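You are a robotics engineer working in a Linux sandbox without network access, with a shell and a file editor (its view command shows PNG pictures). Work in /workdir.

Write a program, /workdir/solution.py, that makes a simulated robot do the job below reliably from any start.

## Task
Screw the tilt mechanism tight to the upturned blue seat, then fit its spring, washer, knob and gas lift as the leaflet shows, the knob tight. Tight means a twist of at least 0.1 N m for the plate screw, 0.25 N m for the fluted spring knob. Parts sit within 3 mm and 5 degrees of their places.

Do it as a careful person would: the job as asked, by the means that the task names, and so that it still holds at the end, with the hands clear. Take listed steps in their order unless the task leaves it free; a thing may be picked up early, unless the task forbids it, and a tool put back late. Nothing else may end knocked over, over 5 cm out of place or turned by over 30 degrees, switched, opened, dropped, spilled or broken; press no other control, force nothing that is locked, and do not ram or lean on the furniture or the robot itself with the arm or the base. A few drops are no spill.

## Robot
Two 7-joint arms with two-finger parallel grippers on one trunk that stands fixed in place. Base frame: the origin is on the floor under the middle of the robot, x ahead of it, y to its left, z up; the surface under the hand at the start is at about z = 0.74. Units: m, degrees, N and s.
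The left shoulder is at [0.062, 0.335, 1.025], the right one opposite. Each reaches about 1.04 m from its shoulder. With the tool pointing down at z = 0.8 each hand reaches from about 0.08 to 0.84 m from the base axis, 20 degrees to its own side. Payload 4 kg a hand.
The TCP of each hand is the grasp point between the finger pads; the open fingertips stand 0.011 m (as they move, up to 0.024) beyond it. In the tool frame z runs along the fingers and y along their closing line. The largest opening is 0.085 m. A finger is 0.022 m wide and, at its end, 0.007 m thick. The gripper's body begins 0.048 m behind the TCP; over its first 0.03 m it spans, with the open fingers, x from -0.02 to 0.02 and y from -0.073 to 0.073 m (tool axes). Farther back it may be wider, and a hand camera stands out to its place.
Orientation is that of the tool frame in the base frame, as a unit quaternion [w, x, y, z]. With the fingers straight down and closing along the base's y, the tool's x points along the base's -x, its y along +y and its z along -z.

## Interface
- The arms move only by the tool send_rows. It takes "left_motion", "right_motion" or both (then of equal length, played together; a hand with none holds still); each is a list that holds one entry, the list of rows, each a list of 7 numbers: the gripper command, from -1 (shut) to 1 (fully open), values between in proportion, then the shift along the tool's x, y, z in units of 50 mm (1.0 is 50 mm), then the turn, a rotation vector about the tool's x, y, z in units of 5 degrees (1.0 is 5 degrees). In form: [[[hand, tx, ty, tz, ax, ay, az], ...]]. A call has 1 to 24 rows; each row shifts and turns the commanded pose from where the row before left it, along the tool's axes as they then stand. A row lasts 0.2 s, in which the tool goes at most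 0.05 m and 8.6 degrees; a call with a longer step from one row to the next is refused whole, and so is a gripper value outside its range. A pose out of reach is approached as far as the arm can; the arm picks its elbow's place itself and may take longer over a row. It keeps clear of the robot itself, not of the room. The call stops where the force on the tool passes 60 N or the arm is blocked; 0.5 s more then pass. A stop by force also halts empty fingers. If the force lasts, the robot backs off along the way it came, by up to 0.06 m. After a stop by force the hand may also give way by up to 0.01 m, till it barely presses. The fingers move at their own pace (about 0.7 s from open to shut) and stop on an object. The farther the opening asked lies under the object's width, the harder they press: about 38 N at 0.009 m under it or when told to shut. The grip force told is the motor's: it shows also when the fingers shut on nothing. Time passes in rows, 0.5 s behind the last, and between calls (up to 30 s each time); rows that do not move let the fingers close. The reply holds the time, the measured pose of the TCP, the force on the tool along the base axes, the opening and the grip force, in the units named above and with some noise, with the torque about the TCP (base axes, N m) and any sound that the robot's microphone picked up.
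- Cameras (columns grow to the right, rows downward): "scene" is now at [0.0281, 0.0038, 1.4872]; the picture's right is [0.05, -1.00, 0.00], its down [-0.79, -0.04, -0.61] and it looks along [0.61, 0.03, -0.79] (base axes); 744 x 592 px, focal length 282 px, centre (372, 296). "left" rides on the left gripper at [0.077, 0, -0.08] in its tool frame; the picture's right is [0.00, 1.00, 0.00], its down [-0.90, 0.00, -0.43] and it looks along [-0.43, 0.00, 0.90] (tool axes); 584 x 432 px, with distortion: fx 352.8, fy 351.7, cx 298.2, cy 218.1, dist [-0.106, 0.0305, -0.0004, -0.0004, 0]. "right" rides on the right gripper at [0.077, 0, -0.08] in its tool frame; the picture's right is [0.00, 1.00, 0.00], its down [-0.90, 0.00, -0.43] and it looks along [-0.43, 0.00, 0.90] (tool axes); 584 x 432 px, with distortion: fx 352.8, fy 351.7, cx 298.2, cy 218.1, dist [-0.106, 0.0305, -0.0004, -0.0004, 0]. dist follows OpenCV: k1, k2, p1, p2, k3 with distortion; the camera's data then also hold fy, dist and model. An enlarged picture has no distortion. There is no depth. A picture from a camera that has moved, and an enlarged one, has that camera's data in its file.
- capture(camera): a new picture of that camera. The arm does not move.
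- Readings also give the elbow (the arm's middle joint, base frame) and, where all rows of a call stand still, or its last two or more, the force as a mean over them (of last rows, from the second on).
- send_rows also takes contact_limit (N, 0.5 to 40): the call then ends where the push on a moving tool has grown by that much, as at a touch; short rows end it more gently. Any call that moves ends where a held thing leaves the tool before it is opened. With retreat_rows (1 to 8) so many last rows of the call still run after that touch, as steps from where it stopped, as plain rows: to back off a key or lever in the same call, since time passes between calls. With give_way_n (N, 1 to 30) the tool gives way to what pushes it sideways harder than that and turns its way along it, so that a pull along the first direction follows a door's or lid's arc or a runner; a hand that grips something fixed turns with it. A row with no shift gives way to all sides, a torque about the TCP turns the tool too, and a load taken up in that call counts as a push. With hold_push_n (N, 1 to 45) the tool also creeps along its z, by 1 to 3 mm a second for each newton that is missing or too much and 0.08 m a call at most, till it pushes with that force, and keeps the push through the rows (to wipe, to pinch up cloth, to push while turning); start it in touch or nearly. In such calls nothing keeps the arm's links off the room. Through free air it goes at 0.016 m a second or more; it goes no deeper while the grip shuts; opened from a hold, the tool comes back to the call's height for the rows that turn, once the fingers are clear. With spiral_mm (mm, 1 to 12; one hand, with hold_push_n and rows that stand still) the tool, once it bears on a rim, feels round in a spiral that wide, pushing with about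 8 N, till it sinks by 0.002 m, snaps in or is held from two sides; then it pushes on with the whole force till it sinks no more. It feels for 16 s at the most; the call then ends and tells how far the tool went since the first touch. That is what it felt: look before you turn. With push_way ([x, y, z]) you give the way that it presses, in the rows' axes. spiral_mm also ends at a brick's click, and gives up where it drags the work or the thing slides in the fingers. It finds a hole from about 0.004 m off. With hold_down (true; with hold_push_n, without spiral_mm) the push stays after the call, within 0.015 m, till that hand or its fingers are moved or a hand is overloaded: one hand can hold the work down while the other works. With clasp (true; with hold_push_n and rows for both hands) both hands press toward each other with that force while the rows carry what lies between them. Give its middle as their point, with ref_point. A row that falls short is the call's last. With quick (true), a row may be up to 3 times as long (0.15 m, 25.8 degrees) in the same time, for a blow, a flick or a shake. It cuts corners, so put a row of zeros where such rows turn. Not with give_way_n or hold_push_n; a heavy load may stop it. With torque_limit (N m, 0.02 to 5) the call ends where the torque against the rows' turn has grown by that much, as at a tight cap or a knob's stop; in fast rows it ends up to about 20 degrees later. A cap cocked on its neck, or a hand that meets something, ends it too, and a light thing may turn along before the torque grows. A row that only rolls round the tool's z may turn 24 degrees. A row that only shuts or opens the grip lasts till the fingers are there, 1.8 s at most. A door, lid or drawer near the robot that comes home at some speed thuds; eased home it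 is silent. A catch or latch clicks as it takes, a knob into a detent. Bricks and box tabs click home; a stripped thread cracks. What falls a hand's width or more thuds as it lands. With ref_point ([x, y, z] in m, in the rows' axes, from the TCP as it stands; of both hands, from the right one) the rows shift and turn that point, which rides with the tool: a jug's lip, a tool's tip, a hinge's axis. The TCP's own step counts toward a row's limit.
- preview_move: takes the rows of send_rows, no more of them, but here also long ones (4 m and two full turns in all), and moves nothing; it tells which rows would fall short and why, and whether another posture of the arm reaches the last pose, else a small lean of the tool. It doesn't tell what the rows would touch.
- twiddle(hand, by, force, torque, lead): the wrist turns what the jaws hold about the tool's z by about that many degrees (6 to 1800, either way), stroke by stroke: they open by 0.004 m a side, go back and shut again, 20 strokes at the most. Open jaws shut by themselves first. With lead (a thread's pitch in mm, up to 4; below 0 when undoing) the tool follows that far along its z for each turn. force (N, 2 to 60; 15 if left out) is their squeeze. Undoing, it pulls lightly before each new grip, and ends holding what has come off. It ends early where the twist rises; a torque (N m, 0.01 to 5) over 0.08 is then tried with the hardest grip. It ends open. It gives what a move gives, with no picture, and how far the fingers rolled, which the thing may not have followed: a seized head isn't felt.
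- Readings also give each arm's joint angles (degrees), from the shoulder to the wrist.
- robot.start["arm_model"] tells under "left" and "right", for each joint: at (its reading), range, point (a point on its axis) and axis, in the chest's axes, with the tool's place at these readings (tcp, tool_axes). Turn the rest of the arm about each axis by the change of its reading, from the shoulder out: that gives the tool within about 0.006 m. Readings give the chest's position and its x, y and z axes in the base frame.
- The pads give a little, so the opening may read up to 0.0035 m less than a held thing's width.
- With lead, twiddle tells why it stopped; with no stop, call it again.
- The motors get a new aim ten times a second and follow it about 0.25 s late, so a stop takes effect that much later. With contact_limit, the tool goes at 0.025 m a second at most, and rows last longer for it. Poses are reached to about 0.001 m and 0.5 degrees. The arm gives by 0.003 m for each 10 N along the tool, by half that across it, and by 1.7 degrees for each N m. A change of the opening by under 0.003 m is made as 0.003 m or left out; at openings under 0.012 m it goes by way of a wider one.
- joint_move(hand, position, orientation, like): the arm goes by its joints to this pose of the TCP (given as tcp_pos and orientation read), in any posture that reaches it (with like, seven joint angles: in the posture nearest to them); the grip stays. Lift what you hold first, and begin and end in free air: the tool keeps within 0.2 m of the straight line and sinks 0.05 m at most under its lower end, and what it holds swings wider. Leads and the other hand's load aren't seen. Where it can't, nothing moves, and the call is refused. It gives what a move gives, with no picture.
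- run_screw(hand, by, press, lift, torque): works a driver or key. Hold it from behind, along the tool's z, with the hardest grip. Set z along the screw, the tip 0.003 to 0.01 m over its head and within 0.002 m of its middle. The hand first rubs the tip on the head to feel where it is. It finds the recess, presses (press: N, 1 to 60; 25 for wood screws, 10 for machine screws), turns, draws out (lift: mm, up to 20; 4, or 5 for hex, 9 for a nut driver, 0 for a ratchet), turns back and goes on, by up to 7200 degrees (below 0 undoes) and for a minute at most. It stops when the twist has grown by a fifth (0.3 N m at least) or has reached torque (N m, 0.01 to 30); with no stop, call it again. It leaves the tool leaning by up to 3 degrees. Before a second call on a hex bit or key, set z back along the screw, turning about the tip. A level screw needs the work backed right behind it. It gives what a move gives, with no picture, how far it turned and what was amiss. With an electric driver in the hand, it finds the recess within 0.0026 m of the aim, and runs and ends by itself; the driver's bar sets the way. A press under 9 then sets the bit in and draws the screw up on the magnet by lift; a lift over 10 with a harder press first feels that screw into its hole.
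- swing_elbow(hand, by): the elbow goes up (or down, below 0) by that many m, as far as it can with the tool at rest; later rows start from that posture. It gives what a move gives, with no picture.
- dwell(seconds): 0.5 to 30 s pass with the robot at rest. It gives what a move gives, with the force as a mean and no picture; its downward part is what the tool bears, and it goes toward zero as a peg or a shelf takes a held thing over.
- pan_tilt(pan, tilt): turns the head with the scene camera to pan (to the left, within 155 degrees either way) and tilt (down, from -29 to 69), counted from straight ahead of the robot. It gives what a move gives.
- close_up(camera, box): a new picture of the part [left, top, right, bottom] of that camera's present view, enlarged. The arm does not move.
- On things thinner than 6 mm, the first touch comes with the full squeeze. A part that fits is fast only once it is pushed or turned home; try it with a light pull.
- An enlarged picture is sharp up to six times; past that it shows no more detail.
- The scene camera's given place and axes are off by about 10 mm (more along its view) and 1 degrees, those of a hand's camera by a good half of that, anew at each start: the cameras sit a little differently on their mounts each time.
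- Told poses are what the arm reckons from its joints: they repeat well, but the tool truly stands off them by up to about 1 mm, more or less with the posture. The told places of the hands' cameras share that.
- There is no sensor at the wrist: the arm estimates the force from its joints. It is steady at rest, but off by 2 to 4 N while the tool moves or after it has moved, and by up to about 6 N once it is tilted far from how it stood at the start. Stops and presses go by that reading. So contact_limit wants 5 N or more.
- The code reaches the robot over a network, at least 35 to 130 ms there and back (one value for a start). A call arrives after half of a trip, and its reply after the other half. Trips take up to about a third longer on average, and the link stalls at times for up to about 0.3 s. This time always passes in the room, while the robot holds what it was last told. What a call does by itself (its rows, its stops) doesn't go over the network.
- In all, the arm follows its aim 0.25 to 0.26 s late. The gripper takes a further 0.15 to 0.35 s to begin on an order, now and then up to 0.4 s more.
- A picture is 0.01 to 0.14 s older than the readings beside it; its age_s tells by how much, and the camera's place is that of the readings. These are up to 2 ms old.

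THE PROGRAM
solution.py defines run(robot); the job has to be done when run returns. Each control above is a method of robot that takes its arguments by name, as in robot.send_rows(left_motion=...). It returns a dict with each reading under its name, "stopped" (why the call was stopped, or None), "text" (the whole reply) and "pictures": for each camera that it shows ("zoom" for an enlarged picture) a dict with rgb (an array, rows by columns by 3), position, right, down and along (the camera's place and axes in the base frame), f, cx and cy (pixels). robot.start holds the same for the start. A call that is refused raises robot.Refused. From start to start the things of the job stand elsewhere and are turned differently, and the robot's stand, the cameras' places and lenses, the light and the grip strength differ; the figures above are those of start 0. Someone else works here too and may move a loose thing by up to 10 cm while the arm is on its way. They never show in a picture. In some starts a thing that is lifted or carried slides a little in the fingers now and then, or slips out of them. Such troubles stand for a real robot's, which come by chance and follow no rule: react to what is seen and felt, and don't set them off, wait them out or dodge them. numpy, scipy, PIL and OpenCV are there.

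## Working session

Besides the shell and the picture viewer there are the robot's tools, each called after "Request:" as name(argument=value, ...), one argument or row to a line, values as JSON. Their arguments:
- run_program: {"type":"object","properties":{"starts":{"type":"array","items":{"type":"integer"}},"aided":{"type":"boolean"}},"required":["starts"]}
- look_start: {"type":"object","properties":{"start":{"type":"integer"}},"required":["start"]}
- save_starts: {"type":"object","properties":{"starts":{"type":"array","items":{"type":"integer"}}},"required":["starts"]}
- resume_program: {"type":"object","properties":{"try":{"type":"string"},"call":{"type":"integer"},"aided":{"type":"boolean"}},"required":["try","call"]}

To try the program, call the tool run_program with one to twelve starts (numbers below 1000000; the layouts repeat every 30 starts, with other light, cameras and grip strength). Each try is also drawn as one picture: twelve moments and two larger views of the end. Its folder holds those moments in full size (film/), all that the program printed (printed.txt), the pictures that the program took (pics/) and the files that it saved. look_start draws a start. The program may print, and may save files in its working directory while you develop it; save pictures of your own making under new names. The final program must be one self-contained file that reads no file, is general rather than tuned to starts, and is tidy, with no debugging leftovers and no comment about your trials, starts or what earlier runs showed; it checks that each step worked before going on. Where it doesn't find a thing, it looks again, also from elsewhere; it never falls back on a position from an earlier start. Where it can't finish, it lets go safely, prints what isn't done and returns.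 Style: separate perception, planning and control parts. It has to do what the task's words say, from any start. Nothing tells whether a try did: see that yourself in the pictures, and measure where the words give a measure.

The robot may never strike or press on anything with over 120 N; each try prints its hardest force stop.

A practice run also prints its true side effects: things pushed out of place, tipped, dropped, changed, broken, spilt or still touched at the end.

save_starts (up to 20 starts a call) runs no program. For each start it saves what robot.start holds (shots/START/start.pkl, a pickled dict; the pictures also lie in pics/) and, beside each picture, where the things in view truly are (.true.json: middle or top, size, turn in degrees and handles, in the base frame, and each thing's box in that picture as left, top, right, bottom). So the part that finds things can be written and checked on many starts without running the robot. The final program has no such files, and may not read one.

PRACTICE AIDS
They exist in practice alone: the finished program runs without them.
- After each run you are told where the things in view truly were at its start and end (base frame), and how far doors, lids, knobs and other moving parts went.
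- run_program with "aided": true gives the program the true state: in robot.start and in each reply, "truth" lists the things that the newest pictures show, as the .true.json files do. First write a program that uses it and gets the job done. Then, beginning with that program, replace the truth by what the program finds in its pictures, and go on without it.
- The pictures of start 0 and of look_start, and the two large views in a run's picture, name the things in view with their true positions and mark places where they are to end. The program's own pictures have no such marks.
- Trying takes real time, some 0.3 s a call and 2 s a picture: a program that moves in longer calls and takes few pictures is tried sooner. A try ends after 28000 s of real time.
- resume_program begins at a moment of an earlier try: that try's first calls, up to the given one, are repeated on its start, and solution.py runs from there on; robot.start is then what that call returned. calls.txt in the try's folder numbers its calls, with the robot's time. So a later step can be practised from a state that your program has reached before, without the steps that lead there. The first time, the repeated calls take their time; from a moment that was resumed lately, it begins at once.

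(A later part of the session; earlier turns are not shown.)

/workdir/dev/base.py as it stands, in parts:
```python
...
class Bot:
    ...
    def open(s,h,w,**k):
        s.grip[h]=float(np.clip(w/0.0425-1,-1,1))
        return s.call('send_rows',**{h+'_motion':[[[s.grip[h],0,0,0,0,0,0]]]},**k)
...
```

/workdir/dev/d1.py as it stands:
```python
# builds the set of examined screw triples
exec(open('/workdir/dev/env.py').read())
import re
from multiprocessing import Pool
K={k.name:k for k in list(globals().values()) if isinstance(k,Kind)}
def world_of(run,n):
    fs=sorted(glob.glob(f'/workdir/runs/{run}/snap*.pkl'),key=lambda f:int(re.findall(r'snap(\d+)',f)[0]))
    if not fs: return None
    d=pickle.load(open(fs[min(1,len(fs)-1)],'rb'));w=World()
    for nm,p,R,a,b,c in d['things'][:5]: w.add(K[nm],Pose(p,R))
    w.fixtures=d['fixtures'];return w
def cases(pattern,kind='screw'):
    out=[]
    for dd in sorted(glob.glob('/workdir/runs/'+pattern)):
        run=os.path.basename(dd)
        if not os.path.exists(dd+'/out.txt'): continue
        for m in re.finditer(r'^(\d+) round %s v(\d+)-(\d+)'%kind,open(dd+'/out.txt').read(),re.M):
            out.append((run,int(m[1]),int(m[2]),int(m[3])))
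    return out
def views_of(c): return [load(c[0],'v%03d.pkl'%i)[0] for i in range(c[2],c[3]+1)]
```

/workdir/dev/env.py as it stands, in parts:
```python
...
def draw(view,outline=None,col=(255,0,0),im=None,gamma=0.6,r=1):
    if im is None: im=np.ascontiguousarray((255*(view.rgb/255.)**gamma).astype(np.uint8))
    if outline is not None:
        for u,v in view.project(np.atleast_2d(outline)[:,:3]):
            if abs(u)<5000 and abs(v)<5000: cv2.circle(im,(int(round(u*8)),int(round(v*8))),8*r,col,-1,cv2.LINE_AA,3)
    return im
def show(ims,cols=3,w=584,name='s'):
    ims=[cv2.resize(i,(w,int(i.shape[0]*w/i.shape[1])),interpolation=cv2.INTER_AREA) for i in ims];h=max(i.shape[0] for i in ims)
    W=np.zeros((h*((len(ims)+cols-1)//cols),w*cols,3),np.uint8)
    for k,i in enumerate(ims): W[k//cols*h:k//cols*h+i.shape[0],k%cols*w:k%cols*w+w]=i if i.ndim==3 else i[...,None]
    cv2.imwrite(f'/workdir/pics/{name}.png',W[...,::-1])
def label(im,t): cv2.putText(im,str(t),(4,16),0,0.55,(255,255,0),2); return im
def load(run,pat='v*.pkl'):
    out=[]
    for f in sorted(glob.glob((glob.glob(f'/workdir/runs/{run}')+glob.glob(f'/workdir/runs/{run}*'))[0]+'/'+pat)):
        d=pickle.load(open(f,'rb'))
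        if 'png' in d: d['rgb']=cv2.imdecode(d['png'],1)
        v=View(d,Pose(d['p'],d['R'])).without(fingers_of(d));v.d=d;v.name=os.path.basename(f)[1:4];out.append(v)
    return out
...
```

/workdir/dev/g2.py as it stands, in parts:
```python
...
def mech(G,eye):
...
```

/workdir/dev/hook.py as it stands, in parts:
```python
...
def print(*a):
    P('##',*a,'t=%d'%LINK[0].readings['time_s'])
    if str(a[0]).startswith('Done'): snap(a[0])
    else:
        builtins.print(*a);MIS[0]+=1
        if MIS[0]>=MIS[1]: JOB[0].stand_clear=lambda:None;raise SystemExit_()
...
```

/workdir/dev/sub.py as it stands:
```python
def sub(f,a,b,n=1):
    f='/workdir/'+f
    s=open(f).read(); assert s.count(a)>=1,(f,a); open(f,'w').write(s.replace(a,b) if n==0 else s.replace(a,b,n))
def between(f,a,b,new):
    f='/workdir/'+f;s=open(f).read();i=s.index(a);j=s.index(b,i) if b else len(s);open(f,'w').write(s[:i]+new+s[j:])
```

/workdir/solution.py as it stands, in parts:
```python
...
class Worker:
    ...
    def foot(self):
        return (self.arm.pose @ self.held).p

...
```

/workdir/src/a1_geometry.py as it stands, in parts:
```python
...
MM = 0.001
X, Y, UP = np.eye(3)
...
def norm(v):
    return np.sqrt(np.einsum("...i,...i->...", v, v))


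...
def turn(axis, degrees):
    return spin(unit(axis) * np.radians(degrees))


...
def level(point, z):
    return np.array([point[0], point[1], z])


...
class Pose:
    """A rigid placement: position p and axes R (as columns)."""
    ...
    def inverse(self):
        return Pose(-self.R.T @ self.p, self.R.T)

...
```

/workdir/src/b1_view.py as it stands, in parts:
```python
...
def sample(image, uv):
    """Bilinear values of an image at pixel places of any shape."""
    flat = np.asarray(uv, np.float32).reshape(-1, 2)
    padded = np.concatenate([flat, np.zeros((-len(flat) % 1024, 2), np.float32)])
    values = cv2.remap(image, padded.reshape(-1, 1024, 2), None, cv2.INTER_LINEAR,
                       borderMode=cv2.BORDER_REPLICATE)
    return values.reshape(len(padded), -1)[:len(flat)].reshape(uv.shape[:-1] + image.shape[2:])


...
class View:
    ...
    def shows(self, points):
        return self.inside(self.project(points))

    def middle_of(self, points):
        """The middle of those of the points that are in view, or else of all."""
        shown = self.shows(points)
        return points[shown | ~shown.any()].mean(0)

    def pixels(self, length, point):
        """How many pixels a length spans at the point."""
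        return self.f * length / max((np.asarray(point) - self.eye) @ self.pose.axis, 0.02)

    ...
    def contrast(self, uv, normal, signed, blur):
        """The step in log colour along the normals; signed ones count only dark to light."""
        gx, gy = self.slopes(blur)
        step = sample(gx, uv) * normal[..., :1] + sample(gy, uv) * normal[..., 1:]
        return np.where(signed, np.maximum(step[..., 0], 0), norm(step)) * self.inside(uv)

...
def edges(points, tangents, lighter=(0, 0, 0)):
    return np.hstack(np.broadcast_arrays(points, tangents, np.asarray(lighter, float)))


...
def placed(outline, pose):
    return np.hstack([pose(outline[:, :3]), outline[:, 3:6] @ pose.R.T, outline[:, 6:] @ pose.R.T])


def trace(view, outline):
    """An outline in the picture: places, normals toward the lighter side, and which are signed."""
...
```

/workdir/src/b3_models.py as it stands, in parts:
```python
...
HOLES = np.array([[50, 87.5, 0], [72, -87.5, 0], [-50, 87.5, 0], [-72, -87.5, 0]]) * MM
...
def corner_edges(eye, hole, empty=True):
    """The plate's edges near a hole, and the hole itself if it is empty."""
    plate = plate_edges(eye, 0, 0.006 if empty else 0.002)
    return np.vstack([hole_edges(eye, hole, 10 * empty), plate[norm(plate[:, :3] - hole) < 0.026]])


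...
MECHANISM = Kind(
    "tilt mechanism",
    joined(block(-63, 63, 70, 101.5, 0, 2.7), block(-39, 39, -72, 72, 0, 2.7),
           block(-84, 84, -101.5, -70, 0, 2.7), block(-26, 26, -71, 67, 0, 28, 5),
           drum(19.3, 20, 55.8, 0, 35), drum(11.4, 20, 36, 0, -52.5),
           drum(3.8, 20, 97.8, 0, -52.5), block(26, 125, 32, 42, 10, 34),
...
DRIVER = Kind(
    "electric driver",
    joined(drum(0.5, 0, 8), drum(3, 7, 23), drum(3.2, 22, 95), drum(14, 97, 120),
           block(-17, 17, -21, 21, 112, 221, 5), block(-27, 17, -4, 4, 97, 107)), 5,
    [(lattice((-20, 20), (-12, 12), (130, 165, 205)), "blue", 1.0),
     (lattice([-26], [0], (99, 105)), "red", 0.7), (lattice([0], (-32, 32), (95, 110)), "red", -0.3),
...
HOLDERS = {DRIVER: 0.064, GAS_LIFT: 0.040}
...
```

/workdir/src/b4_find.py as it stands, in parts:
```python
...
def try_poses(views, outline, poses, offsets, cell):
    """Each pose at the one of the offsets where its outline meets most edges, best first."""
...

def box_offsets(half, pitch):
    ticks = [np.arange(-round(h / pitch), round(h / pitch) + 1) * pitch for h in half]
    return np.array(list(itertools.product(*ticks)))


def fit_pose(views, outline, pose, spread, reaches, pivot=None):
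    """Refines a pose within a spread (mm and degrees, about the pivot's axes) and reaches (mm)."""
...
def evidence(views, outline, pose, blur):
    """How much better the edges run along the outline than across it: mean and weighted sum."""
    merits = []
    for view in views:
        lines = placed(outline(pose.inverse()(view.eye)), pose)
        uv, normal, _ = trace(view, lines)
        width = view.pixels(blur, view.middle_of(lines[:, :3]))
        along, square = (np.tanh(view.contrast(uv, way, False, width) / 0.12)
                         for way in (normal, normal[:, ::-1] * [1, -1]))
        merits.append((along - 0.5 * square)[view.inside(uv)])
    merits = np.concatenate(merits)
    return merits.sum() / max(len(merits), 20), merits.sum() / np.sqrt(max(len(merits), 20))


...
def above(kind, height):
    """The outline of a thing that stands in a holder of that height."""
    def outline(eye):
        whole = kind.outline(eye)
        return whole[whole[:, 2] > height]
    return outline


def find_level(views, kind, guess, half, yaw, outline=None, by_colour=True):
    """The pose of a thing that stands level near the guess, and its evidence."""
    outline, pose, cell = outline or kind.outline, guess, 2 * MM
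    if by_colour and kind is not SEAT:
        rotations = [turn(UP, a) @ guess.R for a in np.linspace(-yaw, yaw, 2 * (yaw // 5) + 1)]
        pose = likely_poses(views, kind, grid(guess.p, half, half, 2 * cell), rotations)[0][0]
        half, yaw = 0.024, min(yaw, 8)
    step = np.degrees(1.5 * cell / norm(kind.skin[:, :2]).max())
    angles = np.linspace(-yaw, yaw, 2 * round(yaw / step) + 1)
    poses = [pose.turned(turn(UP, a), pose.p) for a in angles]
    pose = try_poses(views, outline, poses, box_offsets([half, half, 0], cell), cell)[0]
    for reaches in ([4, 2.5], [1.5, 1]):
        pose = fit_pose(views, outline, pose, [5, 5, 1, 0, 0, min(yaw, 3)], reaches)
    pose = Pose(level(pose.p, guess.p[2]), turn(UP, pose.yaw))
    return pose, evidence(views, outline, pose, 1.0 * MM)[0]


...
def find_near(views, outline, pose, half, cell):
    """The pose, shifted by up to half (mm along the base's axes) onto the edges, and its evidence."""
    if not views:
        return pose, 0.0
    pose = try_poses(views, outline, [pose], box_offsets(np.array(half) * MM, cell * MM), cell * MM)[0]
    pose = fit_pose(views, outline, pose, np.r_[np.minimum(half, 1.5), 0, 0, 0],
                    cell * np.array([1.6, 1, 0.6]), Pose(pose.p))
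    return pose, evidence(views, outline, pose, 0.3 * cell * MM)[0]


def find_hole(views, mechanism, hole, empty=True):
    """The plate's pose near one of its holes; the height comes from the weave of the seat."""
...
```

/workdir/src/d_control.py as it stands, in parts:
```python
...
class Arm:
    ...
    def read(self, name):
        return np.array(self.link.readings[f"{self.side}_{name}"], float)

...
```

View /workdir/pics/s1.png

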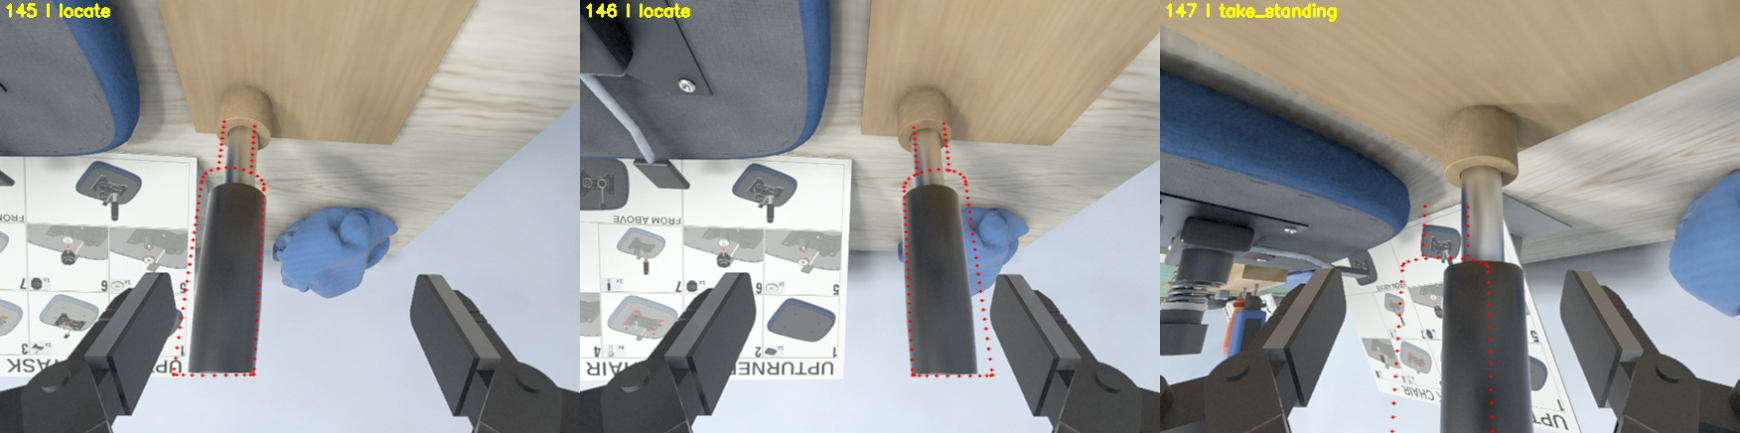

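View /workdir/pics/s2.png

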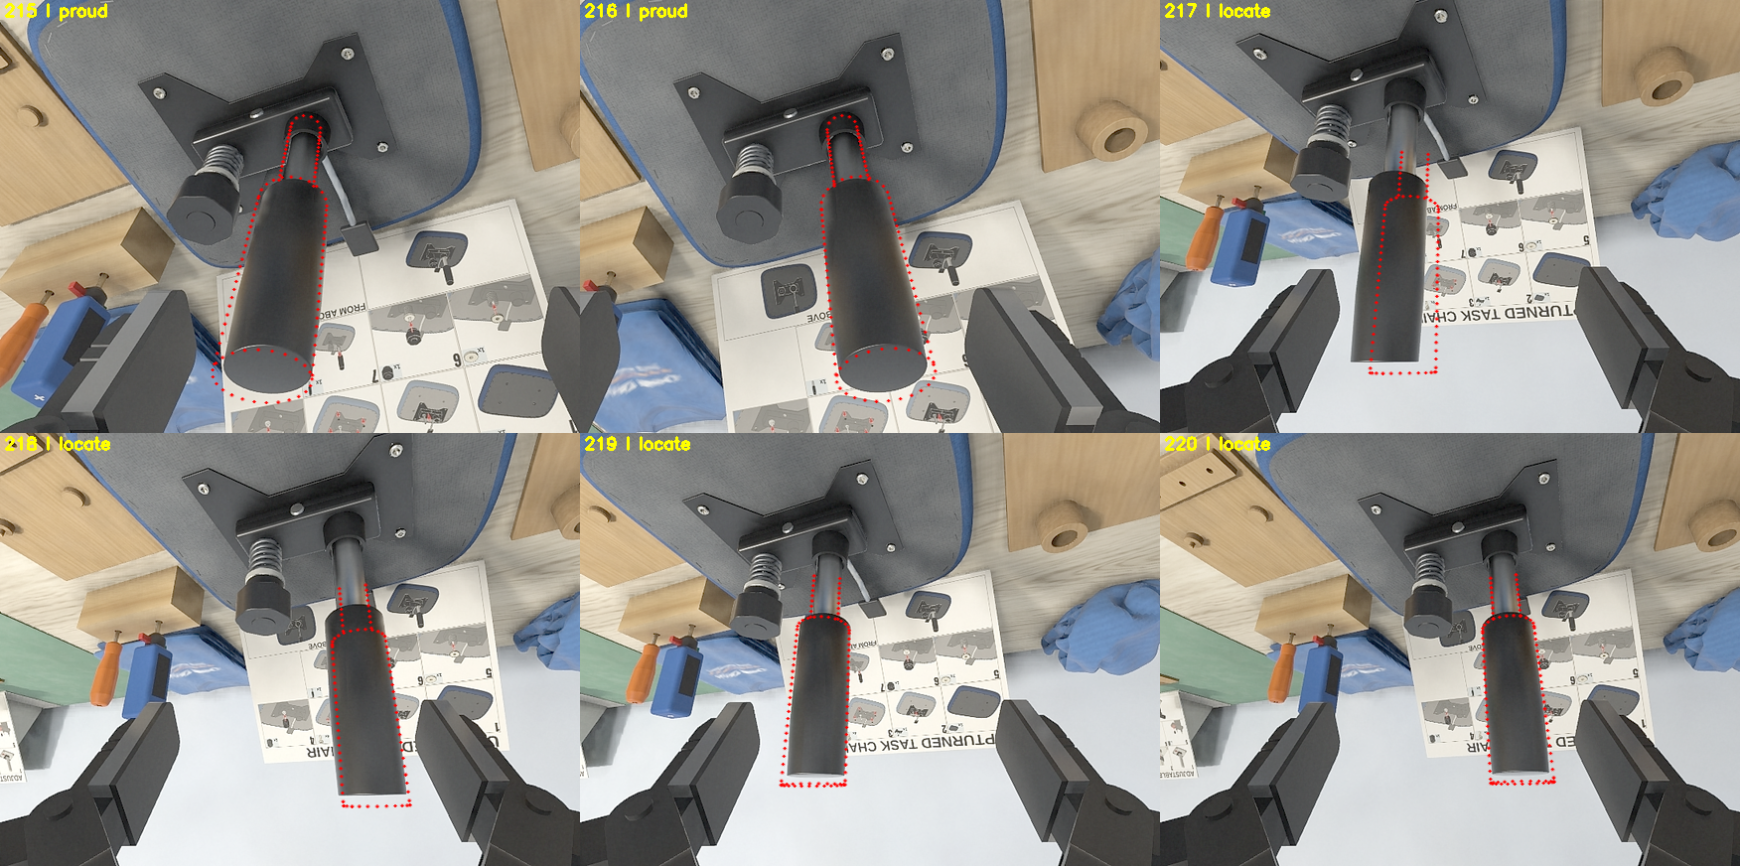

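```bash
cd /workdir && cat dev/env.py && cat dev/w2.py && cat src/a1_geometry.py | sed -n 1,221p | grep -n "def \|^class " 
```

```text
import pickle,sys,glob,json,os,time
for _f in sorted(glob.glob('/workdir/src/[a-c]*.py')): exec(compile(open(_f).read(),_f,'exec'))
np.set_printoptions(precision=4,suppress=True,linewidth=170)
def toolpose(o,h,z=None):
    w,x,y,zz=o[h+'_orientation']; T=Pose(o[h+'_tcp_pos'],Rotation.from_quat([x,y,zz,w]).as_matrix())
    if z is not None: T=Pose(T.p,camera_pose(z).R@MOUNT.R.T)
    return T
def draw(view,outline=None,col=(255,0,0),im=None,gamma=0.6,r=1):
    if im is None: im=np.ascontiguousarray((255*(view.rgb/255.)**gamma).astype(np.uint8))
    if outline is not None:
        for u,v in view.project(np.atleast_2d(outline)[:,:3]):
            if abs(u)<5000 and abs(v)<5000: cv2.circle(im,(int(round(u*8)),int(round(v*8))),8*r,col,-1,cv2.LINE_AA,3)
    return im
def show(ims,cols=3,w=584,name='s'):
    ims=[cv2.resize(i,(w,int(i.shape[0]*w/i.shape[1])),interpolation=cv2.INTER_AREA) for i in ims];h=max(i.shape[0] for i in ims)
    W=np.zeros((h*((len(ims)+cols-1)//cols),w*cols,3),np.uint8)
    for k,i in enumerate(ims): W[k//cols*h:k//cols*h+i.shape[0],k%cols*w:k%cols*w+w]=i if i.ndim==3 else i[...,None]
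    cv2.imwrite(f'/workdir/pics/{name}.png',W[...,::-1])
def label(im,t): cv2.putText(im,str(t),(4,16),0,0.55,(255,255,0),2); return im
def load(run,pat='v*.pkl'):
    out=[]
    for f in sorted(glob.glob((glob.glob(f'/workdir/runs/{run}')+glob.glob(f'/workdir/runs/{run}*'))[0]+'/'+pat)):
        d=pickle.load(open(f,'rb'))
        if 'png' in d: d['rgb']=cv2.imdecode(d['png'],1)
        v=View(d,Pose(d['p'],d['R'])).without(fingers_of(d));v.d=d;v.name=os.path.basename(f)[1:4];out.append(v)
    return out
def sheet(V,cols=4,w=480,gamma=0.7): show([label(draw(v,gamma=gamma),v.name+' '+v.d['tag']) for v in V],cols,w)

def fingers_of(d):
    if d.get('mount') is None: return ()
    T=Pose(d['p'],d['R'])@Pose(*d['mount']).inverse();r=d['readings']
    side=min(('left','right'),key=lambda h:norm(T.p-r[h+'_tcp_pos']))
    d['tool']=T;d['side']=side;d['opening']=r[side+'_opening']
    return moved(joined(*finger_shapes(r[side+'_opening'])),T)
def truth_of(run): return pickle.load(open(f'/workdir/runs/{run}/truth.pkl','rb'))
exec(open('/workdir/dev/d1.py').read())
cv2.setNumThreads(1)
for dd in sorted(glob.glob('/workdir/runs/033*')):
    run=os.path.basename(dd);txt=open(dd+'/out.txt').read();F={f[0]:f for f in pickle.load(open(dd+'/fits.pkl','rb'))}
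    for m in re.finditer(r'near screw_height v(\d+)-(\d+) .*\n\d+ screw (\d)',txt):
        V=[load(run,'v%03d.pkl'%i)[0] for i in range(int(m[1]),int(m[2])+1)];hole=HOLES[int(m[3])]
        g=Pose(*F[int(m[1])][2]);ms=re.findall(r'measure tilt mechanism v\d+ \[(.*?)\] (\S+)',txt[:m.start()])[-1]
        R=turn(UP,float(ms[1]));mech=Pose(g.p-R@(hole-0.012*UP),R)
        plate,q=find_hole(V,mech,hole,False);foot=Pose(plate(hole-0.012*UP));pose,q2=find_near(V,head_edges,foot,[8,8,9],0.9)
        T=[t for t in V[0].d['truth'] if t['name']=='plate screw'];t=min(T,key=lambda t:norm(t['centre']-foot.p)) if T else None
        print(run[9:],m[1],m[3],V[0].d['tag'][:12],'plate',((plate.p-mech.p)*1e3).round(1),'%.2f'%q,'head',((pose.p-foot.p)*1e3).round(1),'%.2f'%q2,t and (round(t['centre'][2]*1e3),t['tilt']))
20:class Failure(Exception):
24:def norm(v):
28:def unit(v):
32:def spin(vector):
36:def turn(axis, degrees):
40:def rotvec(matrix):
46:def heading(degrees):
50:def bearing(v):
54:def angle(a, b):
58:def wrap(degrees, period=360.0):
62:def swing(a, b):
70:def across(axis):
77:def level(point, z):
81:def tool_axes(yaw, pitch):
86:class Pose:
89:    def __init__(self, p=(0, 0, 0), R=None):
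93:    def __matmul__(self, other):
96:    def __call__(self, points):
99:    def inverse(self):
102:    def shifted(self, offset):
105:    def turned(self, rotation, about):
108:    def nudged(self, six):
112:    def gap(self, other):
116:    def toward(self, other, share):
121:    def axis(self):
125:    def yaw(self):
129:    def tilt(self):
132:    def levelled(self):
139:def block(x0, x1, y0, y1, z0, z1, rounding=0.0):
144:def drum(radius, z0, z1, x=0.0, y=0.0):
148:def joined(*shapes):
152:def moved(shape, pose):
157:def grown(shape, margin):
161:def distance(shape, points):
179:def skin(shape, spacing):
194:def rims(solid):
202:def hidden(shape, points, eye):
208:def height_at(shape, points):
217:def grid(centre, half_x, half_y, pitch):
```

```bash
cd /workdir && cp -r src old/v034 && cat > /tmp/e.py <<'EOF'
exec(open('/workdir/dev/sub.py').read())
f='src/b4_find.py'
sub(f,'''def box_offsets(half, pitch):''','''def edge_merit(view, lines, width, full):
    """For each sample of outlines, how much better the edges run along it than across it."""
    uv, normal, _ = trace(view, lines)
    along, square = (np.tanh(view.contrast(uv, way, False, width) / full)
                     for way in (normal, normal[..., ::-1] * [1, -1]))
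    return along - 0.5 * square


def try_shifts(views, outline, pose, offsets, cell):
    """The pose at the one of the offsets where its outline, in true perspective, meets most edges."""
    total = 0
    for view in views:
        lines = placed(outline(pose.inverse()(view.eye)), pose)
        width = 0.45 * view.pixels(cell, view.middle_of(lines[:, :3]))
        shifted = lines + np.pad(offsets, ((0, 0), (0, 6)))[:, None]
        total = total + edge_merit(view, shifted, width, 0.15).sum(1)
    return pose.shifted(offsets[total.argmax()])


def box_offsets(half, pitch):''')
between(f,'''        uv, normal, _ = trace(view, lines)
        width = view.pixels(blur''','''    merits = np.concatenate(merits)''','''        width = view.pixels(blur, view.middle_of(lines[:, :3]))
        merits.append(edge_merit(view, lines, width, 0.12)[view.shows(lines[:, :3])])
''')
sub(f,'''    pose = try_poses(views, outline, poses, box_offsets([half, half, 0], cell), cell)[0]
    for reaches in ([4, 2.5], [1.5, 1]):''','''    pose = try_poses(views, outline, poses, box_offsets([half, half, 0], cell), cell)[0]
    pose = try_shifts(views, outline, pose, box_offsets([0.036, 0.036, 0], cell), cell)
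    for reaches in ([3, 2], [1.5, 1]):''')
sub(f,'''    pose = try_poses(views, outline, [pose], box_offsets(np.array(half) * MM, cell * MM), cell * MM)[0]
''','''    pose = try_shifts(views, outline, pose, box_offsets(np.array(half) * MM, cell * MM), cell * MM)
''')
sub('src/b1_view.py','''    padded = np.concatenate([flat, np.zeros((-len(flat) % 1024, 2), np.float32)])''','''    padded = np.concatenate([flat, np.zeros((1024 - len(flat) % 1024, 2), np.float32)])''')
sub('src/b1_view.py','''        return points[shown | ~shown.any()].mean(0)''','''        chosen = points[shown | ~shown.any()]
        return chosen.sum(0) / max(len(chosen), 1)''')
EOF
python3 /tmp/e.py; cat > dev/n1.py <<'EOF'
import re
exec(open('/workdir/dev/env.py').read())
cv2.setNumThreads(1)
NAMES={'seat':'blue task seat','tilt mechanism':'small tilt mechanism','parts board':'knob board','electric driver':'electric cross screwdriver','gas lift':'short gas lift','screw':'plate screw','spring':'tilt spring','washer':'spring washer','knob':'fluted spring knob'}
K={k.name:k for k in list(globals().values()) if isinstance(k,Kind)}
def mm(v): return '['+' '.join('%.1f'%x for x in np.ravel(v)*1000)+']'
def err(V,k,pose):
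    c=pose(k.middle+(0.04*X if k is MECHANISM else 0));T=[t for t in V[0].d['truth'] or [] if t['name']==NAMES[k.name]]
    return mm(c-min(T,key=lambda t:norm(c-t['centre']))['centre']) if T else '-'
def each(runs,pat):
    for dd in sorted(glob.glob('/workdir/runs/'+runs)):
        run=os.path.basename(dd);txt=open(dd+'/out.txt').read();F={}
        for f in pickle.load(open(dd+'/fits.pkl','rb')): F.setdefault(f[0],[]).append(f)
        for m in re.finditer(pat,txt):
            V=[load(run,'v%03d.pkl'%i)[0] for i in range(int(m['a']),int(m['b'])+1)]
            yield run,m,V,F[int(m['a'])],txt
if __name__=='__main__':
  if sys.argv[1]=='level':
    for run,m,V,F,txt in each(sys.argv[2],r'level (?P<k>gas lift|electric driver) v(?P<a>\d+)-(?P<b>\d+) .* q (?P<q>\S+) err (?P<e>\[.*\])'):
        if int(m['a'])>147 and run=='034_start25': continue
        k=K[m['k']];t=time.time();p,q=find_level(V,k,Pose(*F[0][2]),0.07,10*(k is DRIVER),above(k,HOLDERS[k]+0.002))
        print(run,m['a'],k.name[:3],m['q'],m['e'],'-> %.2f'%q,err(V,k,p),'%.1fs'%(time.time()-t))
  if sys.argv[1]=='proud':
    for run,m,V,F,txt in each(sys.argv[2],r'near proud v(?P<a>\d+)-(?P<b>\d+) .* q (?P<q>\S+)\n\d+ inspect (?P<k>[a-z ]+) \[.*?\] err (?P<e>\[.*\])'):
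        k=K[m['k']];t=time.time();p,q=find_near(V,k.outline,Pose(*F[0][2]),[7,7,12],1.2)
        print(run,m['a'],k.name[:3],m['q'],m['e'],'-> %.2f'%q,err(V,k,p),'%.1fs'%(time.time()-t))
EOF
python3 dev/n1.py level '034*' > /tmp/a.txt & python3 dev/n1.py proud '03[34]*' > /tmp/b.txt; wait; cat /tmp/a.txt /tmp/b.txt
```

```text
034_start0 3 gas 0.52 [-8.9 0.2 0.5] -> 0.74 [1.0 -1.8 0.5] 0.1s
034_start0 7 ele 0.69 [0.3 -1.1 -42.5] -> 0.69 [0.4 -1.1 -42.5] 0.2s
034_start1 3 gas 0.78 [-0.1 -0.2 0.5] -> 0.78 [-0.2 -0.2 0.5] 0.1s
034_start1 7 ele 0.68 [-1.7 0.5 -42.5] -> 0.68 [-1.7 0.5 -42.5] 0.2s
034_start10 3 gas 0.78 [-0.2 0.4 0.5] -> 0.78 [-0.3 0.4 0.5] 0.1s
034_start10 7 ele 0.67 [0.2 0.0 -42.5] -> 0.67 [0.2 0.1 -42.5] 0.2s
034_start10 87 ele 0.66 [-0.8 0.2 -42.5] -> 0.66 [-0.3 0.3 -42.5] 0.2s
034_start13 3 gas 0.54 [-11.2 -0.1 0.5] -> 0.74 [0.4 0.4 0.5] 0.1s
034_start13 7 ele 0.68 [-0.8 0.8 -42.5] -> 0.68 [-0.4 0.8 -42.5] 0.2s
034_start13 165 ele 0.65 [-2.3 0.4 -42.5] -> 0.65 [-1.4 0.5 -42.5] 0.2s
034_start13 209 gas 0.72 [-0.3 0.5 0.5] -> 0.72 [-0.3 0.4 0.5] 0.1s
034_start13 217 gas 0.33 [30.2 -0.8 8.2] -> 0.55 [0.9 0.1 8.2] 0.1s
034_start13 219 gas 0.47 [-5.3 1.6 8.2] -> 0.50 [1.0 -0.1 8.2] 0.1s
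034_start16 3 gas 0.78 [0.9 -0.9 0.5] -> 0.78 [1.0 -0.9 0.5] 0.1s
034_start16 7 ele 0.67 [0.2 0.4 -42.5] -> 0.67 [0.4 0.4 -42.5] 0.2s
034_start16 125 ele 0.66 [-0.7 -0.0 -42.5] -> 0.65 [-0.6 -0.0 -42.5] 0.2s
034_start20 3 gas 0.47 [-14.6 1.3 0.5] -> 0.76 [0.5 0.7 0.5] 0.1s
034_start20 7 ele 0.68 [0.6 -0.2 -42.5] -> 0.68 [0.9 -0.2 -42.5] 0.2s
034_start20 113 ele 0.68 [1.2 -0.3 -42.5] -> 0.68 [1.3 -0.3 -42.5] 0.2s
034_start22 3 gas 0.76 [-0.4 -0.1 0.5] -> 0.76 [-0.5 -0.1 0.5] 0.1s
034_start22 7 ele 0.68 [-1.0 -0.7 -42.5] -> 0.68 [-1.0 -0.7 -42.5] 0.2s
034_start22 103 ele 0.66 [-1.7 -1.2 -42.5] -> 0.66 [-1.6 -1.2 -42.5] 0.2s
034_start22 147 gas 0.44 [-26.6 3.6 0.5] -> 0.76 [-0.7 0.1 0.5] 0.1s
034_start22 150 gas 0.40 [-26.0 3.7 0.5] -> 0.78 [0.4 0.0 0.5] 0.1s
034_start22 152 gas 0.78 [-0.7 0.1 0.5] -> 0.78 [-0.4 0.1 0.5] 0.1s
034_start25 5 gas 0.52 [-14.5 0.8 0.5] -> 0.77 [-0.6 0.6 0.5] 0.1s
034_start25 9 ele 0.67 [-1.9 -1.2 -42.5] -> 0.67 [-1.8 -1.2 -42.5] 0.2s
034_start25 101 ele 0.67 [-2.6 -0.8 -42.5] -> 0.67 [-2.0 -0.7 -42.5] 0.2s
034_start25 145 gas 0.46 [-24.1 -1.4 0.5] -> 0.78 [0.7 0.8 0.5] 0.1s
034_start28 3 gas 0.74 [-0.3 0.4 0.5] -> 0.74 [-0.4 0.4 0.5] 0.1s
034_start28 7 ele 0.68 [-2.6 0.9 -42.5] -> 0.62 [3.1 3.1 -42.5] 0.2s
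034_start3 3 gas 0.78 [2.4 -0.2 0.5] -> 0.78 [2.4 -0.2 0.5] 0.1s
034_start3 7 ele 0.67 [-0.3 -0.4 -42.5] -> 0.67 [-0.2 -0.4 -42.5] 0.2s
034_start5 3 gas 0.58 [-8.0 -0.2 0.5] -> 0.75 [-0.4 -0.3 0.5] 0.1s
034_start5 7 ele 0.67 [-1.6 0.6 -42.5] -> 0.67 [-1.6 0.6 -42.5] 0.3s
034_start5 130 ele 0.66 [-1.1 0.0 -42.5] -> 0.66 [-0.6 -0.1 -42.5] 0.3s
034_start5 188 gas 0.76 [0.3 -0.0 0.5] -> 0.76 [0.3 -0.0 0.5] 0.1s
034_start9 3 gas 0.75 [3.3 0.3 0.5] -> 0.75 [3.1 0.3 0.5] 0.1s
034_start9 7 ele 0.66 [-3.2 -0.2 -42.5] -> 0.67 [-1.2 -0.2 -42.5] 0.3s
034_start9 131 ele 0.66 [-4.0 -0.4 -42.5] -> 0.66 [0.7 0.4 -42.5] 0.3s
034_start9 175 gas 0.74 [4.1 0.7 0.5] -> 0.74 [2.6 0.5 0.5] 0.2s
033_start20 136 spr 0.57 [0.5 0.9 1.7] -> 0.57 [0.4 0.9 1.7] 0.3s
033_start20 142 was 0.67 [1.7 1.4 -0.2] -> 0.67 [1.7 1.4 -0.2] 0.2s
033_start20 150 kno 0.55 [0.8 0.8 -0.6] -> 0.55 [0.8 0.8 -0.6] 0.2s
033_start20 152 kno 0.58 [1.5 1.2 -1.1] -> 0.58 [1.5 1.2 -1.1] 0.2s
033_start25 157 spr 0.57 [0.3 1.1 1.4] -> 0.57 [0.5 1.0 1.4] 0.2s
033_start25 170 was 0.71 [0.2 0.1 0.8] -> 0.72 [0.3 0.2 0.8] 0.2s
033_start25 178 kno 0.57 [-0.3 -0.3 -0.1] -> 0.57 [-0.2 -0.2 -0.1] 0.2s
033_start25 180 kno 0.61 [0.0 0.2 -0.2] -> 0.61 [0.0 0.2 -0.2] 0.2s
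034_start13 193 spr 0.58 [-0.4 -0.2 1.6] -> 0.58 [-0.4 -0.2 1.6] 0.2s
034_start13 199 was 0.72 [0.5 0.1 -0.0] -> 0.72 [0.5 0.1 -0.0] 0.2s
034_start13 205 kno 0.55 [0.9 0.6 -2.2] -> 0.55 [0.9 0.6 -2.2] 0.2s
034_start13 207 kno 0.58 [0.7 -0.2 -0.5] -> 0.60 [1.4 -0.2 -1.1] 0.2s
034_start13 215 gas 0.40 [-5.0 1.4 8.2] -> 0.53 [0.3 -0.1 1.4] 0.2s
034_start22 131 spr 0.57 [0.7 0.1 1.7] -> 0.57 [0.7 0.1 1.6] 0.2s
034_start22 137 was 0.70 [0.5 0.1 0.3] -> 0.70 [0.6 0.1 0.3] 0.2s
034_start22 143 kno 0.54 [0.8 -0.7 -0.9] -> 0.55 [0.6 -0.7 -0.8] 0.2s
034_start22 145 kno 0.60 [-0.3 -1.1 0.2] -> 0.60 [0.5 -0.8 -0.4] 0.2s
034_start22 158 gas 0.54 [-0.7 -0.4 2.7] -> 0.59 [2.7 -0.8 -1.1] 0.3s
034_start25 129 spr 0.58 [-0.2 0.7 1.6] -> 0.58 [-0.4 0.7 1.7] 0.2s
034_start25 135 was 0.72 [0.4 0.4 1.2] -> 0.72 [0.4 0.4 1.2] 0.2s
034_start25 141 kno 0.55 [-1.1 0.1 0.5] -> 0.52 [-1.2 0.6 0.4] 0.2s
034_start25 143 kno 0.60 [-0.0 0.7 -0.5] -> 0.59 [0.2 0.7 -0.7] 0.2s
034_start5 172 spr 0.57 [-0.3 -0.1 1.8] -> 0.57 [-0.2 -0.1 1.8] 0.2s
034_start5 178 was 0.72 [0.4 0.2 0.5] -> 0.72 [0.4 0.2 0.5] 0.2s
034_start5 184 kno 0.56 [0.7 0.5 -1.0] -> 0.53 [-0.1 0.5 -0.2] 0.2s
034_start5 186 kno 0.57 [0.2 -0.6 0.1] -> 0.57 [0.2 -0.6 0.1] 0.2s
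034_start5 197 gas 0.54 [-0.1 -0.2 1.8] -> 0.57 [0.6 -1.3 -1.2] 0.2s
034_start9 159 spr 0.57 [0.9 0.0 1.6] -> 0.56 [1.2 -0.1 1.5] 0.2s
034_start9 165 was 0.71 [0.2 0.3 -0.2] -> 0.71 [0.2 0.3 -0.2] 0.2s
034_start9 171 kno 0.56 [-1.3 0.1 -0.2] -> 0.57 [-1.0 0.2 -0.3] 0.3s
034_start9 173 kno 0.59 [0.8 -0.3 0.0] -> 0.59 [0.8 -0.3 0.0] 0.2s
034_start9 181 gas 0.55 [2.8 -1.9 0.0] -> 0.57 [4.4 -1.7 -2.3] 0.3s
```

```bash
cd /workdir && cat > /tmp/e.py <<'EOF'
exec(open('/workdir/dev/sub.py').read())
f='src/b4_find.py'
between(f,'''    pose = try_shifts(views, outline, pose, box_offsets([0.036''','''def find_flat''','''    results = []
    for pose in (pose, try_shifts(views, outline, pose, box_offsets([0.036, 0.036, 0], cell), cell)):
        for reaches in ([4, 2.5], [1.5, 1]):
            pose = fit_pose(views, outline, pose, [5, 5, 1, 0, 0, min(yaw, 3)], reaches)
        pose = Pose(level(pose.p, guess.p[2]), turn(UP, pose.yaw))
        results.append((pose, evidence(views, outline, pose, 1.0 * MM)[0]))
    return max(results, key=lambda result: result[1])


''')
EOF
python3 /tmp/e.py; cat > dev/n2.py <<'EOF'
__name__='x';exec(open('/workdir/dev/n1.py').read())
ims=[]
for run,m,V,F,txt in each(sys.argv[1],r'near screw_height v(?P<a>\d+)-(?P<b>\d+) .*\n\d+ screw (?P<i>\d)'):
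    hole=HOLES[int(m['i'])];mech=Pose(*F[0][2]) if len(F)>1 else None
    if mech is None: continue
    plate,q=find_hole(V,mech,hole,False);foot=Pose(plate(hole-0.012*UP));pose,q2=find_near(V,head_edges,foot,[8,8,9],0.9)
    T=[t for t in V[0].d['truth'] if t['name']=='plate screw'];t=min(T,key=lambda t:norm(t['centre']-foot.p)) if T else None
    print(run[9:],m['a'],m['i'],V[0].d['tag'][:8],'plate',mm(plate.p-mech.p),'%.2f'%q,'head',mm(pose.p-foot.p),'%.2f'%q2,t and (round(t['centre'][2]*1e3),t['tilt']))
    if norm((pose.p-foot.p)[:2])>2.2*MM and t['tilt']<3 and len(ims)<8:
        for v in V: ims.append(label(draw(v,placed(corner_edges(plate.inverse()(v.eye),hole,False),plate)),run+' '+v.name))
show(ims,4,440)
EOF
python3 dev/n2.py '034*' | awk '{printf "%s | ", $0; if (NR%2==0) print ""}'
```

```text
0 105 3 r over_s plate [0.7 0.1 0.0] 0.81 head [0.0 -0.8 0.1] 0.79 (795, 0) | 0 115 0 r over_s plate [1.9 0.9 -0.0] 0.77 head [-2.6 -1.0 0.1] 0.79 (795, 0) | 
1 184 3 r over_s plate [-0.3 0.5 0.0] 0.88 head [-3.2 2.0 -0.6] 0.60 (795, 16) | 10 47 3 r over_s plate [0.3 -0.2 0.0] 0.90 head [-0.5 -0.3 0.1] 0.80 (795, 0) | 
10 69 0 l over_s plate [1.3 1.7 -0.0] 0.74 head [-1.8 -2.1 0.2] 0.79 (795, 0) | 10 75 1 r over_s plate [1.7 -0.5 0.0] 0.87 head [-2.3 -0.5 0.0] 0.79 (795, 0) | 
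10 85 2 l over_s plate [-0.4 -0.1 0.0] 0.88 head [-0.0 -0.4 0.1] 0.76 (795, 0) | 10 90 0 r glimps plate [-0.1 -0.5 -0.0] 0.79 head [-0.3 -1.3 1.0] 0.73 (795, 0) | 
13 118 3 r over_s plate [0.1 0.3 0.0] 0.85 head [0.2 0.0 0.1] 0.75 (795, 0) | 13 144 0 l over_s plate [1.7 1.6 -0.0] 0.70 head [-1.5 -1.8 -0.1] 0.75 (795, 0) | 
13 154 1 r over_s plate [1.1 1.8 0.0] 0.76 head [-0.7 -1.7 0.0] 0.79 (795, 0) | 13 163 2 l over_s plate [-1.6 1.4 -0.0] 0.87 head [1.8 -1.6 0.1] 0.76 (795, 0) | 
13 168 0 r glimps plate [-0.6 -0.4 -0.1] 0.57 head [1.4 0.9 0.2] 0.78 (795, 0) | 13 171 0 r glimps plate [-0.5 -0.1 0.0] 0.70 head [1.3 0.9 -4.8] 0.75 (790, 0) | 
13 173 3 r glimps plate [-1.4 -0.4 0.1] 0.80 head [1.6 0.8 -0.2] 0.76 (795, 0) | 13 176 3 r glimps plate [-0.9 -0.4 -0.0] 0.76 head [1.6 0.8 -5.2] 0.75 (790, 0) | 
13 178 1 r glimps plate [-0.6 -0.7 -0.0] 0.71 head [1.7 1.0 0.3] 0.74 (795, 0) | 13 181 1 r glimps plate [-1.1 -0.4 -0.2] 0.70 head [1.4 0.9 -4.6] 0.76 (790, 0) | 
13 183 2 r glimps plate [0.7 -0.7 -0.0] 0.71 head [-0.0 1.0 -0.4] 0.70 (795, 0) | 13 186 2 r glimps plate [1.6 -0.2 -0.0] 0.67 head [-0.9 0.6 -4.5] 0.69 (790, 0) | 
16 81 3 r over_s plate [-0.1 0.6 0.0] 0.86 head [-0.1 0.1 0.0] 0.76 (795, 0) | 16 107 0 l over_s plate [1.8 0.6 0.0] 0.75 head [-2.2 0.0 0.1] 0.77 (795, 0) | 
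16 113 1 r over_s plate [2.0 1.1 0.0] 0.78 head [-2.1 -0.1 0.0] 0.77 (795, 0) | 16 123 2 l over_s plate [-0.0 0.3 0.0] 0.83 head [-0.2 0.1 -0.1] 0.74 (795, 0) | 
16 128 0 r glimps plate [1.0 2.1 -0.3] 0.56 head [0.1 0.1 -0.2] 0.75 (795, 0) | 16 131 0 r glimps plate [1.2 0.9 0.0] 0.68 head [-0.4 1.1 -4.9] 0.73 (790, 0) | 
16 133 3 r glimps plate [4.0 -0.6 0.0] 0.79 head [-0.2 1.3 0.3] 0.74 (795, 0) | 20 62 3 r over_s plate [1.3 0.4 -0.0] 0.89 head [-0.2 -1.1 -0.0] 0.76 (795, 0) | 
20 72 0 r over_s plate [2.6 0.3 0.0] 0.76 head [-2.7 -0.9 0.1] 0.77 (795, 0) | 20 97 1 r over_s plate [2.9 0.4 -0.0] 0.74 head [-1.6 -0.8 0.1] 0.78 (795, 0) | 
20 111 2 r over_s plate [-0.0 0.8 0.0] 0.89 head [-0.1 -1.1 0.0] 0.74 (795, 0) | 20 116 0 r glimps plate [2.2 1.1 -0.0] 0.60 head [0.2 -1.2 -0.8] 0.75 (795, 0) | 
20 119 0 r glimps plate [-0.0 1.0 -0.0] 0.71 head [0.0 -1.1 -5.4] 0.72 (790, 0) | 20 122 0 r glimps plate [1.3 0.9 -0.0] 0.69 head [-0.3 -1.1 -5.3] 0.71 (790, 0) | 
20 124 3 r glimps plate [2.6 0.7 -0.0] 0.80 head [-0.3 -1.1 0.2] 0.74 (795, 0) | 20 127 3 r glimps plate [2.6 0.9 -0.0] 0.82 head [-0.0 -1.0 -5.0] 0.73 (790, 0) | 
20 130 3 r glimps plate [3.0 0.6 0.0] 0.81 head [-0.4 -1.1 -4.6] 0.75 (790, 0) | 20 133 3 r glimps plate [6.1 0.6 0.0] 0.80 head [-2.8 -1.0 -4.5] 0.74 (790, 0) | 
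20 138 3 r glimps plate [1.1 0.6 0.1] 0.82 head [-0.2 -1.1 -4.9] 0.73 (790, 0) | 20 141 3 r glimps plate [2.6 0.5 -0.0] 0.81 head [-0.3 -1.0 -4.7] 0.75 (790, 0) | 
20 144 3 r glimps plate [1.3 0.7 -0.0] 0.82 head [-0.1 -1.1 -5.1] 0.74 (790, 0) | 20 146 1 r glimps plate [2.2 0.1 0.2] 0.70 head [0.1 -0.8 0.1] 0.79 (795, 0) | 
20 149 1 r glimps plate [3.2 0.2 -0.0] 0.78 head [-0.3 -0.8 -4.6] 0.75 (790, 0) | 20 152 1 r glimps plate [1.3 0.4 -0.0] 0.69 head [0.1 -0.9 -5.0] 0.75 (790, 0) | 
20 155 1 r glimps plate [1.4 0.3 -0.0] 0.72 head [0.1 -0.9 -4.9] 0.74 (790, 0) | 20 158 1 r glimps plate [0.2 0.5 -0.0] 0.70 head [0.9 -1.0 -5.1] 0.73 (790, 0) | 
20 160 2 r glimps plate [4.5 0.8 0.1] 0.78 head [-2.5 -1.4 0.2] 0.74 (795, 0) | 20 163 2 r glimps plate [1.2 0.9 0.0] 0.71 head [0.1 -1.3 -2.9] 0.71 (792, 0) | 
20 166 2 r glimps plate [1.5 0.8 -0.0] 0.73 head [0.1 -1.4 -4.5] 0.70 (791, 0) | 20 169 2 r glimps plate [2.9 1.1 0.0] 0.67 head [-0.3 -1.5 -3.9] 0.69 (791, 0) | 
20 174 2 r glimps plate [0.4 1.7 -0.0] 0.79 head [-0.4 -2.3 -4.1] 0.71 (791, 0) | 20 177 2 l over_s plate [0.4 0.0 0.0] 0.85 head [-0.3 -1.1 -4.1] 0.79 (791, 0) | 
22 47 3 r over_s plate [1.1 0.0 0.0] 0.92 head [-0.5 -0.2 0.1] 0.77 (795, 0) | 22 53 0 l over_s plate [1.5 1.7 0.0] 0.65 head [-1.6 -1.3 -0.3] 0.70 (795, 0) | 
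22 59 1 r over_s plate [2.1 1.3 -0.0] 0.77 head [-1.2 -1.5 -0.0] 0.78 (795, 0) | 22 101 2 l over_s plate [0.3 2.1 0.0] 0.85 head [-0.5 -2.0 -0.0] 0.76 (795, 0) | 
22 106 0 r glimps plate [1.8 2.2 -0.1] 0.76 head [-0.3 -2.1 0.0] 0.74 (795, 0) | 22 109 0 r glimps plate [1.7 2.3 0.1] 0.77 head [-0.2 -2.1 -5.1] 0.72 (790, 0) | 
22 111 3 r glimps plate [0.0 2.4 -0.0] 0.80 head [0.0 -2.1 0.1] 0.73 (795, 0) | 22 114 3 r glimps plate [-0.0 2.3 -0.1] 0.81 head [0.3 -2.1 -5.2] 0.72 (790, 0) | 
22 116 1 r glimps plate [-0.2 1.7 -0.3] 0.69 head [0.6 -1.6 0.1] 0.76 (795, 0) | 22 119 1 r glimps plate [1.3 1.6 0.1] 0.69 head [0.5 -1.5 -5.1] 0.74 (790, 0) | 
22 121 2 r glimps plate [3.6 2.4 0.0] 0.80 head [-2.3 -2.2 -0.1] 0.71 (795, 0) | 22 124 2 r glimps plate [0.8 2.5 0.1] 0.65 head [-0.2 -2.2 -5.2] 0.71 (790, 0) | 
25 49 3 l over_s plate [0.0 -0.2 -0.0] 0.91 head [-0.4 -0.5 0.1] 0.79 (795, 0) | 25 59 0 l over_s plate [1.9 2.0 -0.0] 0.67 head [-2.3 -2.7 0.1] 0.77 (795, 0) | 
25 75 0 l over_s plate [-0.5 2.4 -0.1] 0.76 head [-1.8 -1.8 -0.6] 0.73 (795, 0) | 25 89 1 r over_s plate [1.1 0.8 0.0] 0.80 head [-2.3 -0.7 -0.1] 0.76 (795, 0) | 
25 99 2 l over_s plate [-2.5 0.3 0.0] 0.86 head [-0.3 -0.5 0.0] 0.76 (795, 0) | 25 104 0 r glimps plate [-2.3 1.8 0.0] 0.51 head [0.0 -0.7 -0.1] 0.75 (795, 0) | 
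25 107 0 r glimps plate [-2.9 -1.7 0.1] 0.73 head [-0.2 1.3 -4.8] 0.73 (790, 0) | 25 109 3 r glimps plate [1.3 -1.8 0.0] 0.75 head [-2.1 1.0 -0.0] 0.74 (795, 0) | 
25 112 3 r glimps plate [0.6 -1.8 -0.1] 0.73 head [-2.6 0.9 -4.7] 0.72 (790, 0) | 25 114 1 r glimps plate [-1.2 -0.6 -0.0] 0.66 head [0.3 1.2 0.1] 0.76 (795, 0) | 
25 117 1 r glimps plate [0.0 -0.5 -0.0] 0.64 head [-0.1 1.2 -4.7] 0.73 (790, 0) | 25 119 2 r glimps plate [-1.9 -1.7 0.0] 0.78 head [-1.8 1.0 -0.2] 0.72 (795, 0) | 
25 122 2 r glimps plate [-0.7 -1.4 -0.0] 0.76 head [-2.3 0.7 -4.5] 0.70 (790, 0) | 28 144 3 r over_s plate [-1.8 -0.2 -0.0] 0.90 head [0.2 -0.6 0.2] 0.77 (795, 0) | 
28 154 0 l over_s plate [1.8 0.7 0.0] 0.81 head [-3.0 -0.2 0.1] 0.75 (795, 0) | 28 164 1 r over_s plate [0.9 0.6 0.0] 0.75 head [7.5 7.0 0.0] 0.34 (800, 90) | 
28 184 1 r over_s plate [1.1 0.5 0.0] 0.82 head [-2.0 -0.1 0.1] 0.78 (795, 0) | 3 100 3 r over_s plate [0.3 0.5 -0.0] 0.85 head [0.1 -0.6 -0.2] 0.78 (795, 0) | 
3 106 0 l over_s plate [1.5 2.1 0.1] 0.67 head [-1.5 -1.7 -0.1] 0.72 (795, 0) | 3 112 1 r over_s plate [1.2 1.1 -0.0] 0.77 head [-0.3 -0.4 0.1] 0.80 (795, 0) | 
5 87 3 r over_s plate [-0.7 0.9 0.0] 0.91 head [-0.6 -0.4 0.1] 0.77 (795, 0) | 5 109 0 l over_s plate [2.5 0.3 -0.0] 0.72 head [-2.2 -0.9 -0.1] 0.72 (795, 0) | 
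5 118 1 r over_s plate [1.4 1.1 0.0] 0.84 head [-2.7 -0.9 -0.1] 0.75 (795, 0) | 5 128 2 l over_s plate [0.0 0.4 0.0] 0.79 head [0.0 -0.5 0.1] 0.74 (795, 0) | 
5 133 0 r glimps plate [1.5 0.8 -0.0] 0.51 head [-2.1 -1.2 1.2] 0.75 (795, 0) | 5 136 0 r glimps plate [0.5 -1.1 -0.1] 0.82 head [-0.6 1.1 -4.8] 0.74 (790, 0) | 
5 139 0 r glimps plate [0.8 -0.9 0.0] 0.82 head [-0.6 1.1 -4.8] 0.73 (790, 0) | 5 141 3 r glimps plate [2.1 -0.8 0.1] 0.62 head [-2.8 1.6 0.0] 0.72 (795, 0) | 
5 144 3 r glimps plate [1.3 -0.6 0.0] 0.70 head [-2.6 1.1 -0.1] 0.73 (795, 0) | 5 147 3 r glimps plate [3.5 -0.7 0.0] 0.69 head [-3.1 1.2 0.3] 0.73 (795, 0) | 
5 152 3 r glimps plate [2.4 0.7 -0.1] 0.73 head [-2.8 1.1 -0.1] 0.72 (795, 0) | 5 155 3 r glimps plate [2.3 1.1 -0.1] 0.72 head [-2.6 1.1 -5.1] 0.70 (790, 0) | 
5 157 1 r glimps plate [-0.1 0.8 -0.0] 0.47 head [1.2 1.3 -0.6] 0.73 (795, 0) | 5 160 1 r glimps plate [0.1 0.9 -0.1] 0.58 head [-0.1 1.1 -5.1] 0.74 (790, 0) | 
5 162 2 r glimps plate [0.7 1.3 0.0] 0.70 head [-0.0 1.2 0.1] 0.73 (795, 0) | 5 165 2 r glimps plate [-0.1 1.1 -0.1] 0.79 head [-0.3 1.0 -4.9] 0.70 (790, 0) | 
9 88 3 r over_s plate [-0.1 -0.1 0.1] 0.83 head [-0.1 -0.4 0.0] 0.79 (795, 0) | 9 102 0 l over_s plate [1.6 2.5 -0.0] 0.71 head [-2.0 -2.4 0.3] 0.79 (795, 0) | 
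9 112 1 r over_s plate [1.6 -0.1 0.0] 0.88 head [-2.0 -0.3 0.1] 0.76 (795, 0) | 9 129 2 l over_s plate [-0.1 0.2 -0.0] 0.82 head [-0.1 -0.3 -0.1] 0.74 (795, 0) | 
9 134 0 r glimps plate [-1.0 -1.5 -0.0] 0.58 head [0.0 1.0 0.3] 0.76 (795, 0) | 9 137 0 r glimps plate [-0.9 -1.7 0.1] 0.65 head [0.1 1.3 -5.0] 0.63 (790, 0) | 
9 139 3 r glimps plate [-2.1 -1.2 -0.0] 0.69 head [0.1 0.9 -0.1] 0.75 (795, 0) | 9 142 3 r glimps plate [-0.3 -1.4 -0.4] 0.71 head [0.3 1.0 -5.1] 0.74 (790, 0) | 
9 144 1 r glimps plate [-0.5 -1.5 -0.0] 0.61 head [0.8 1.6 -0.1] 0.75 (795, 0) | 9 147 1 r glimps plate [-1.3 -2.9 0.0] 0.49 head [0.4 2.5 -5.1] 0.74 (790, 0) | 
9 149 2 r glimps plate [-1.3 -1.8 0.0] 0.85 head [0.4 1.3 0.0] 0.74 (795, 0) | 9 152 2 r glimps plate [-1.3 -1.8 0.1] 0.85 head [0.3 1.3 -5.1] 0.73 (790, 0) | 
```

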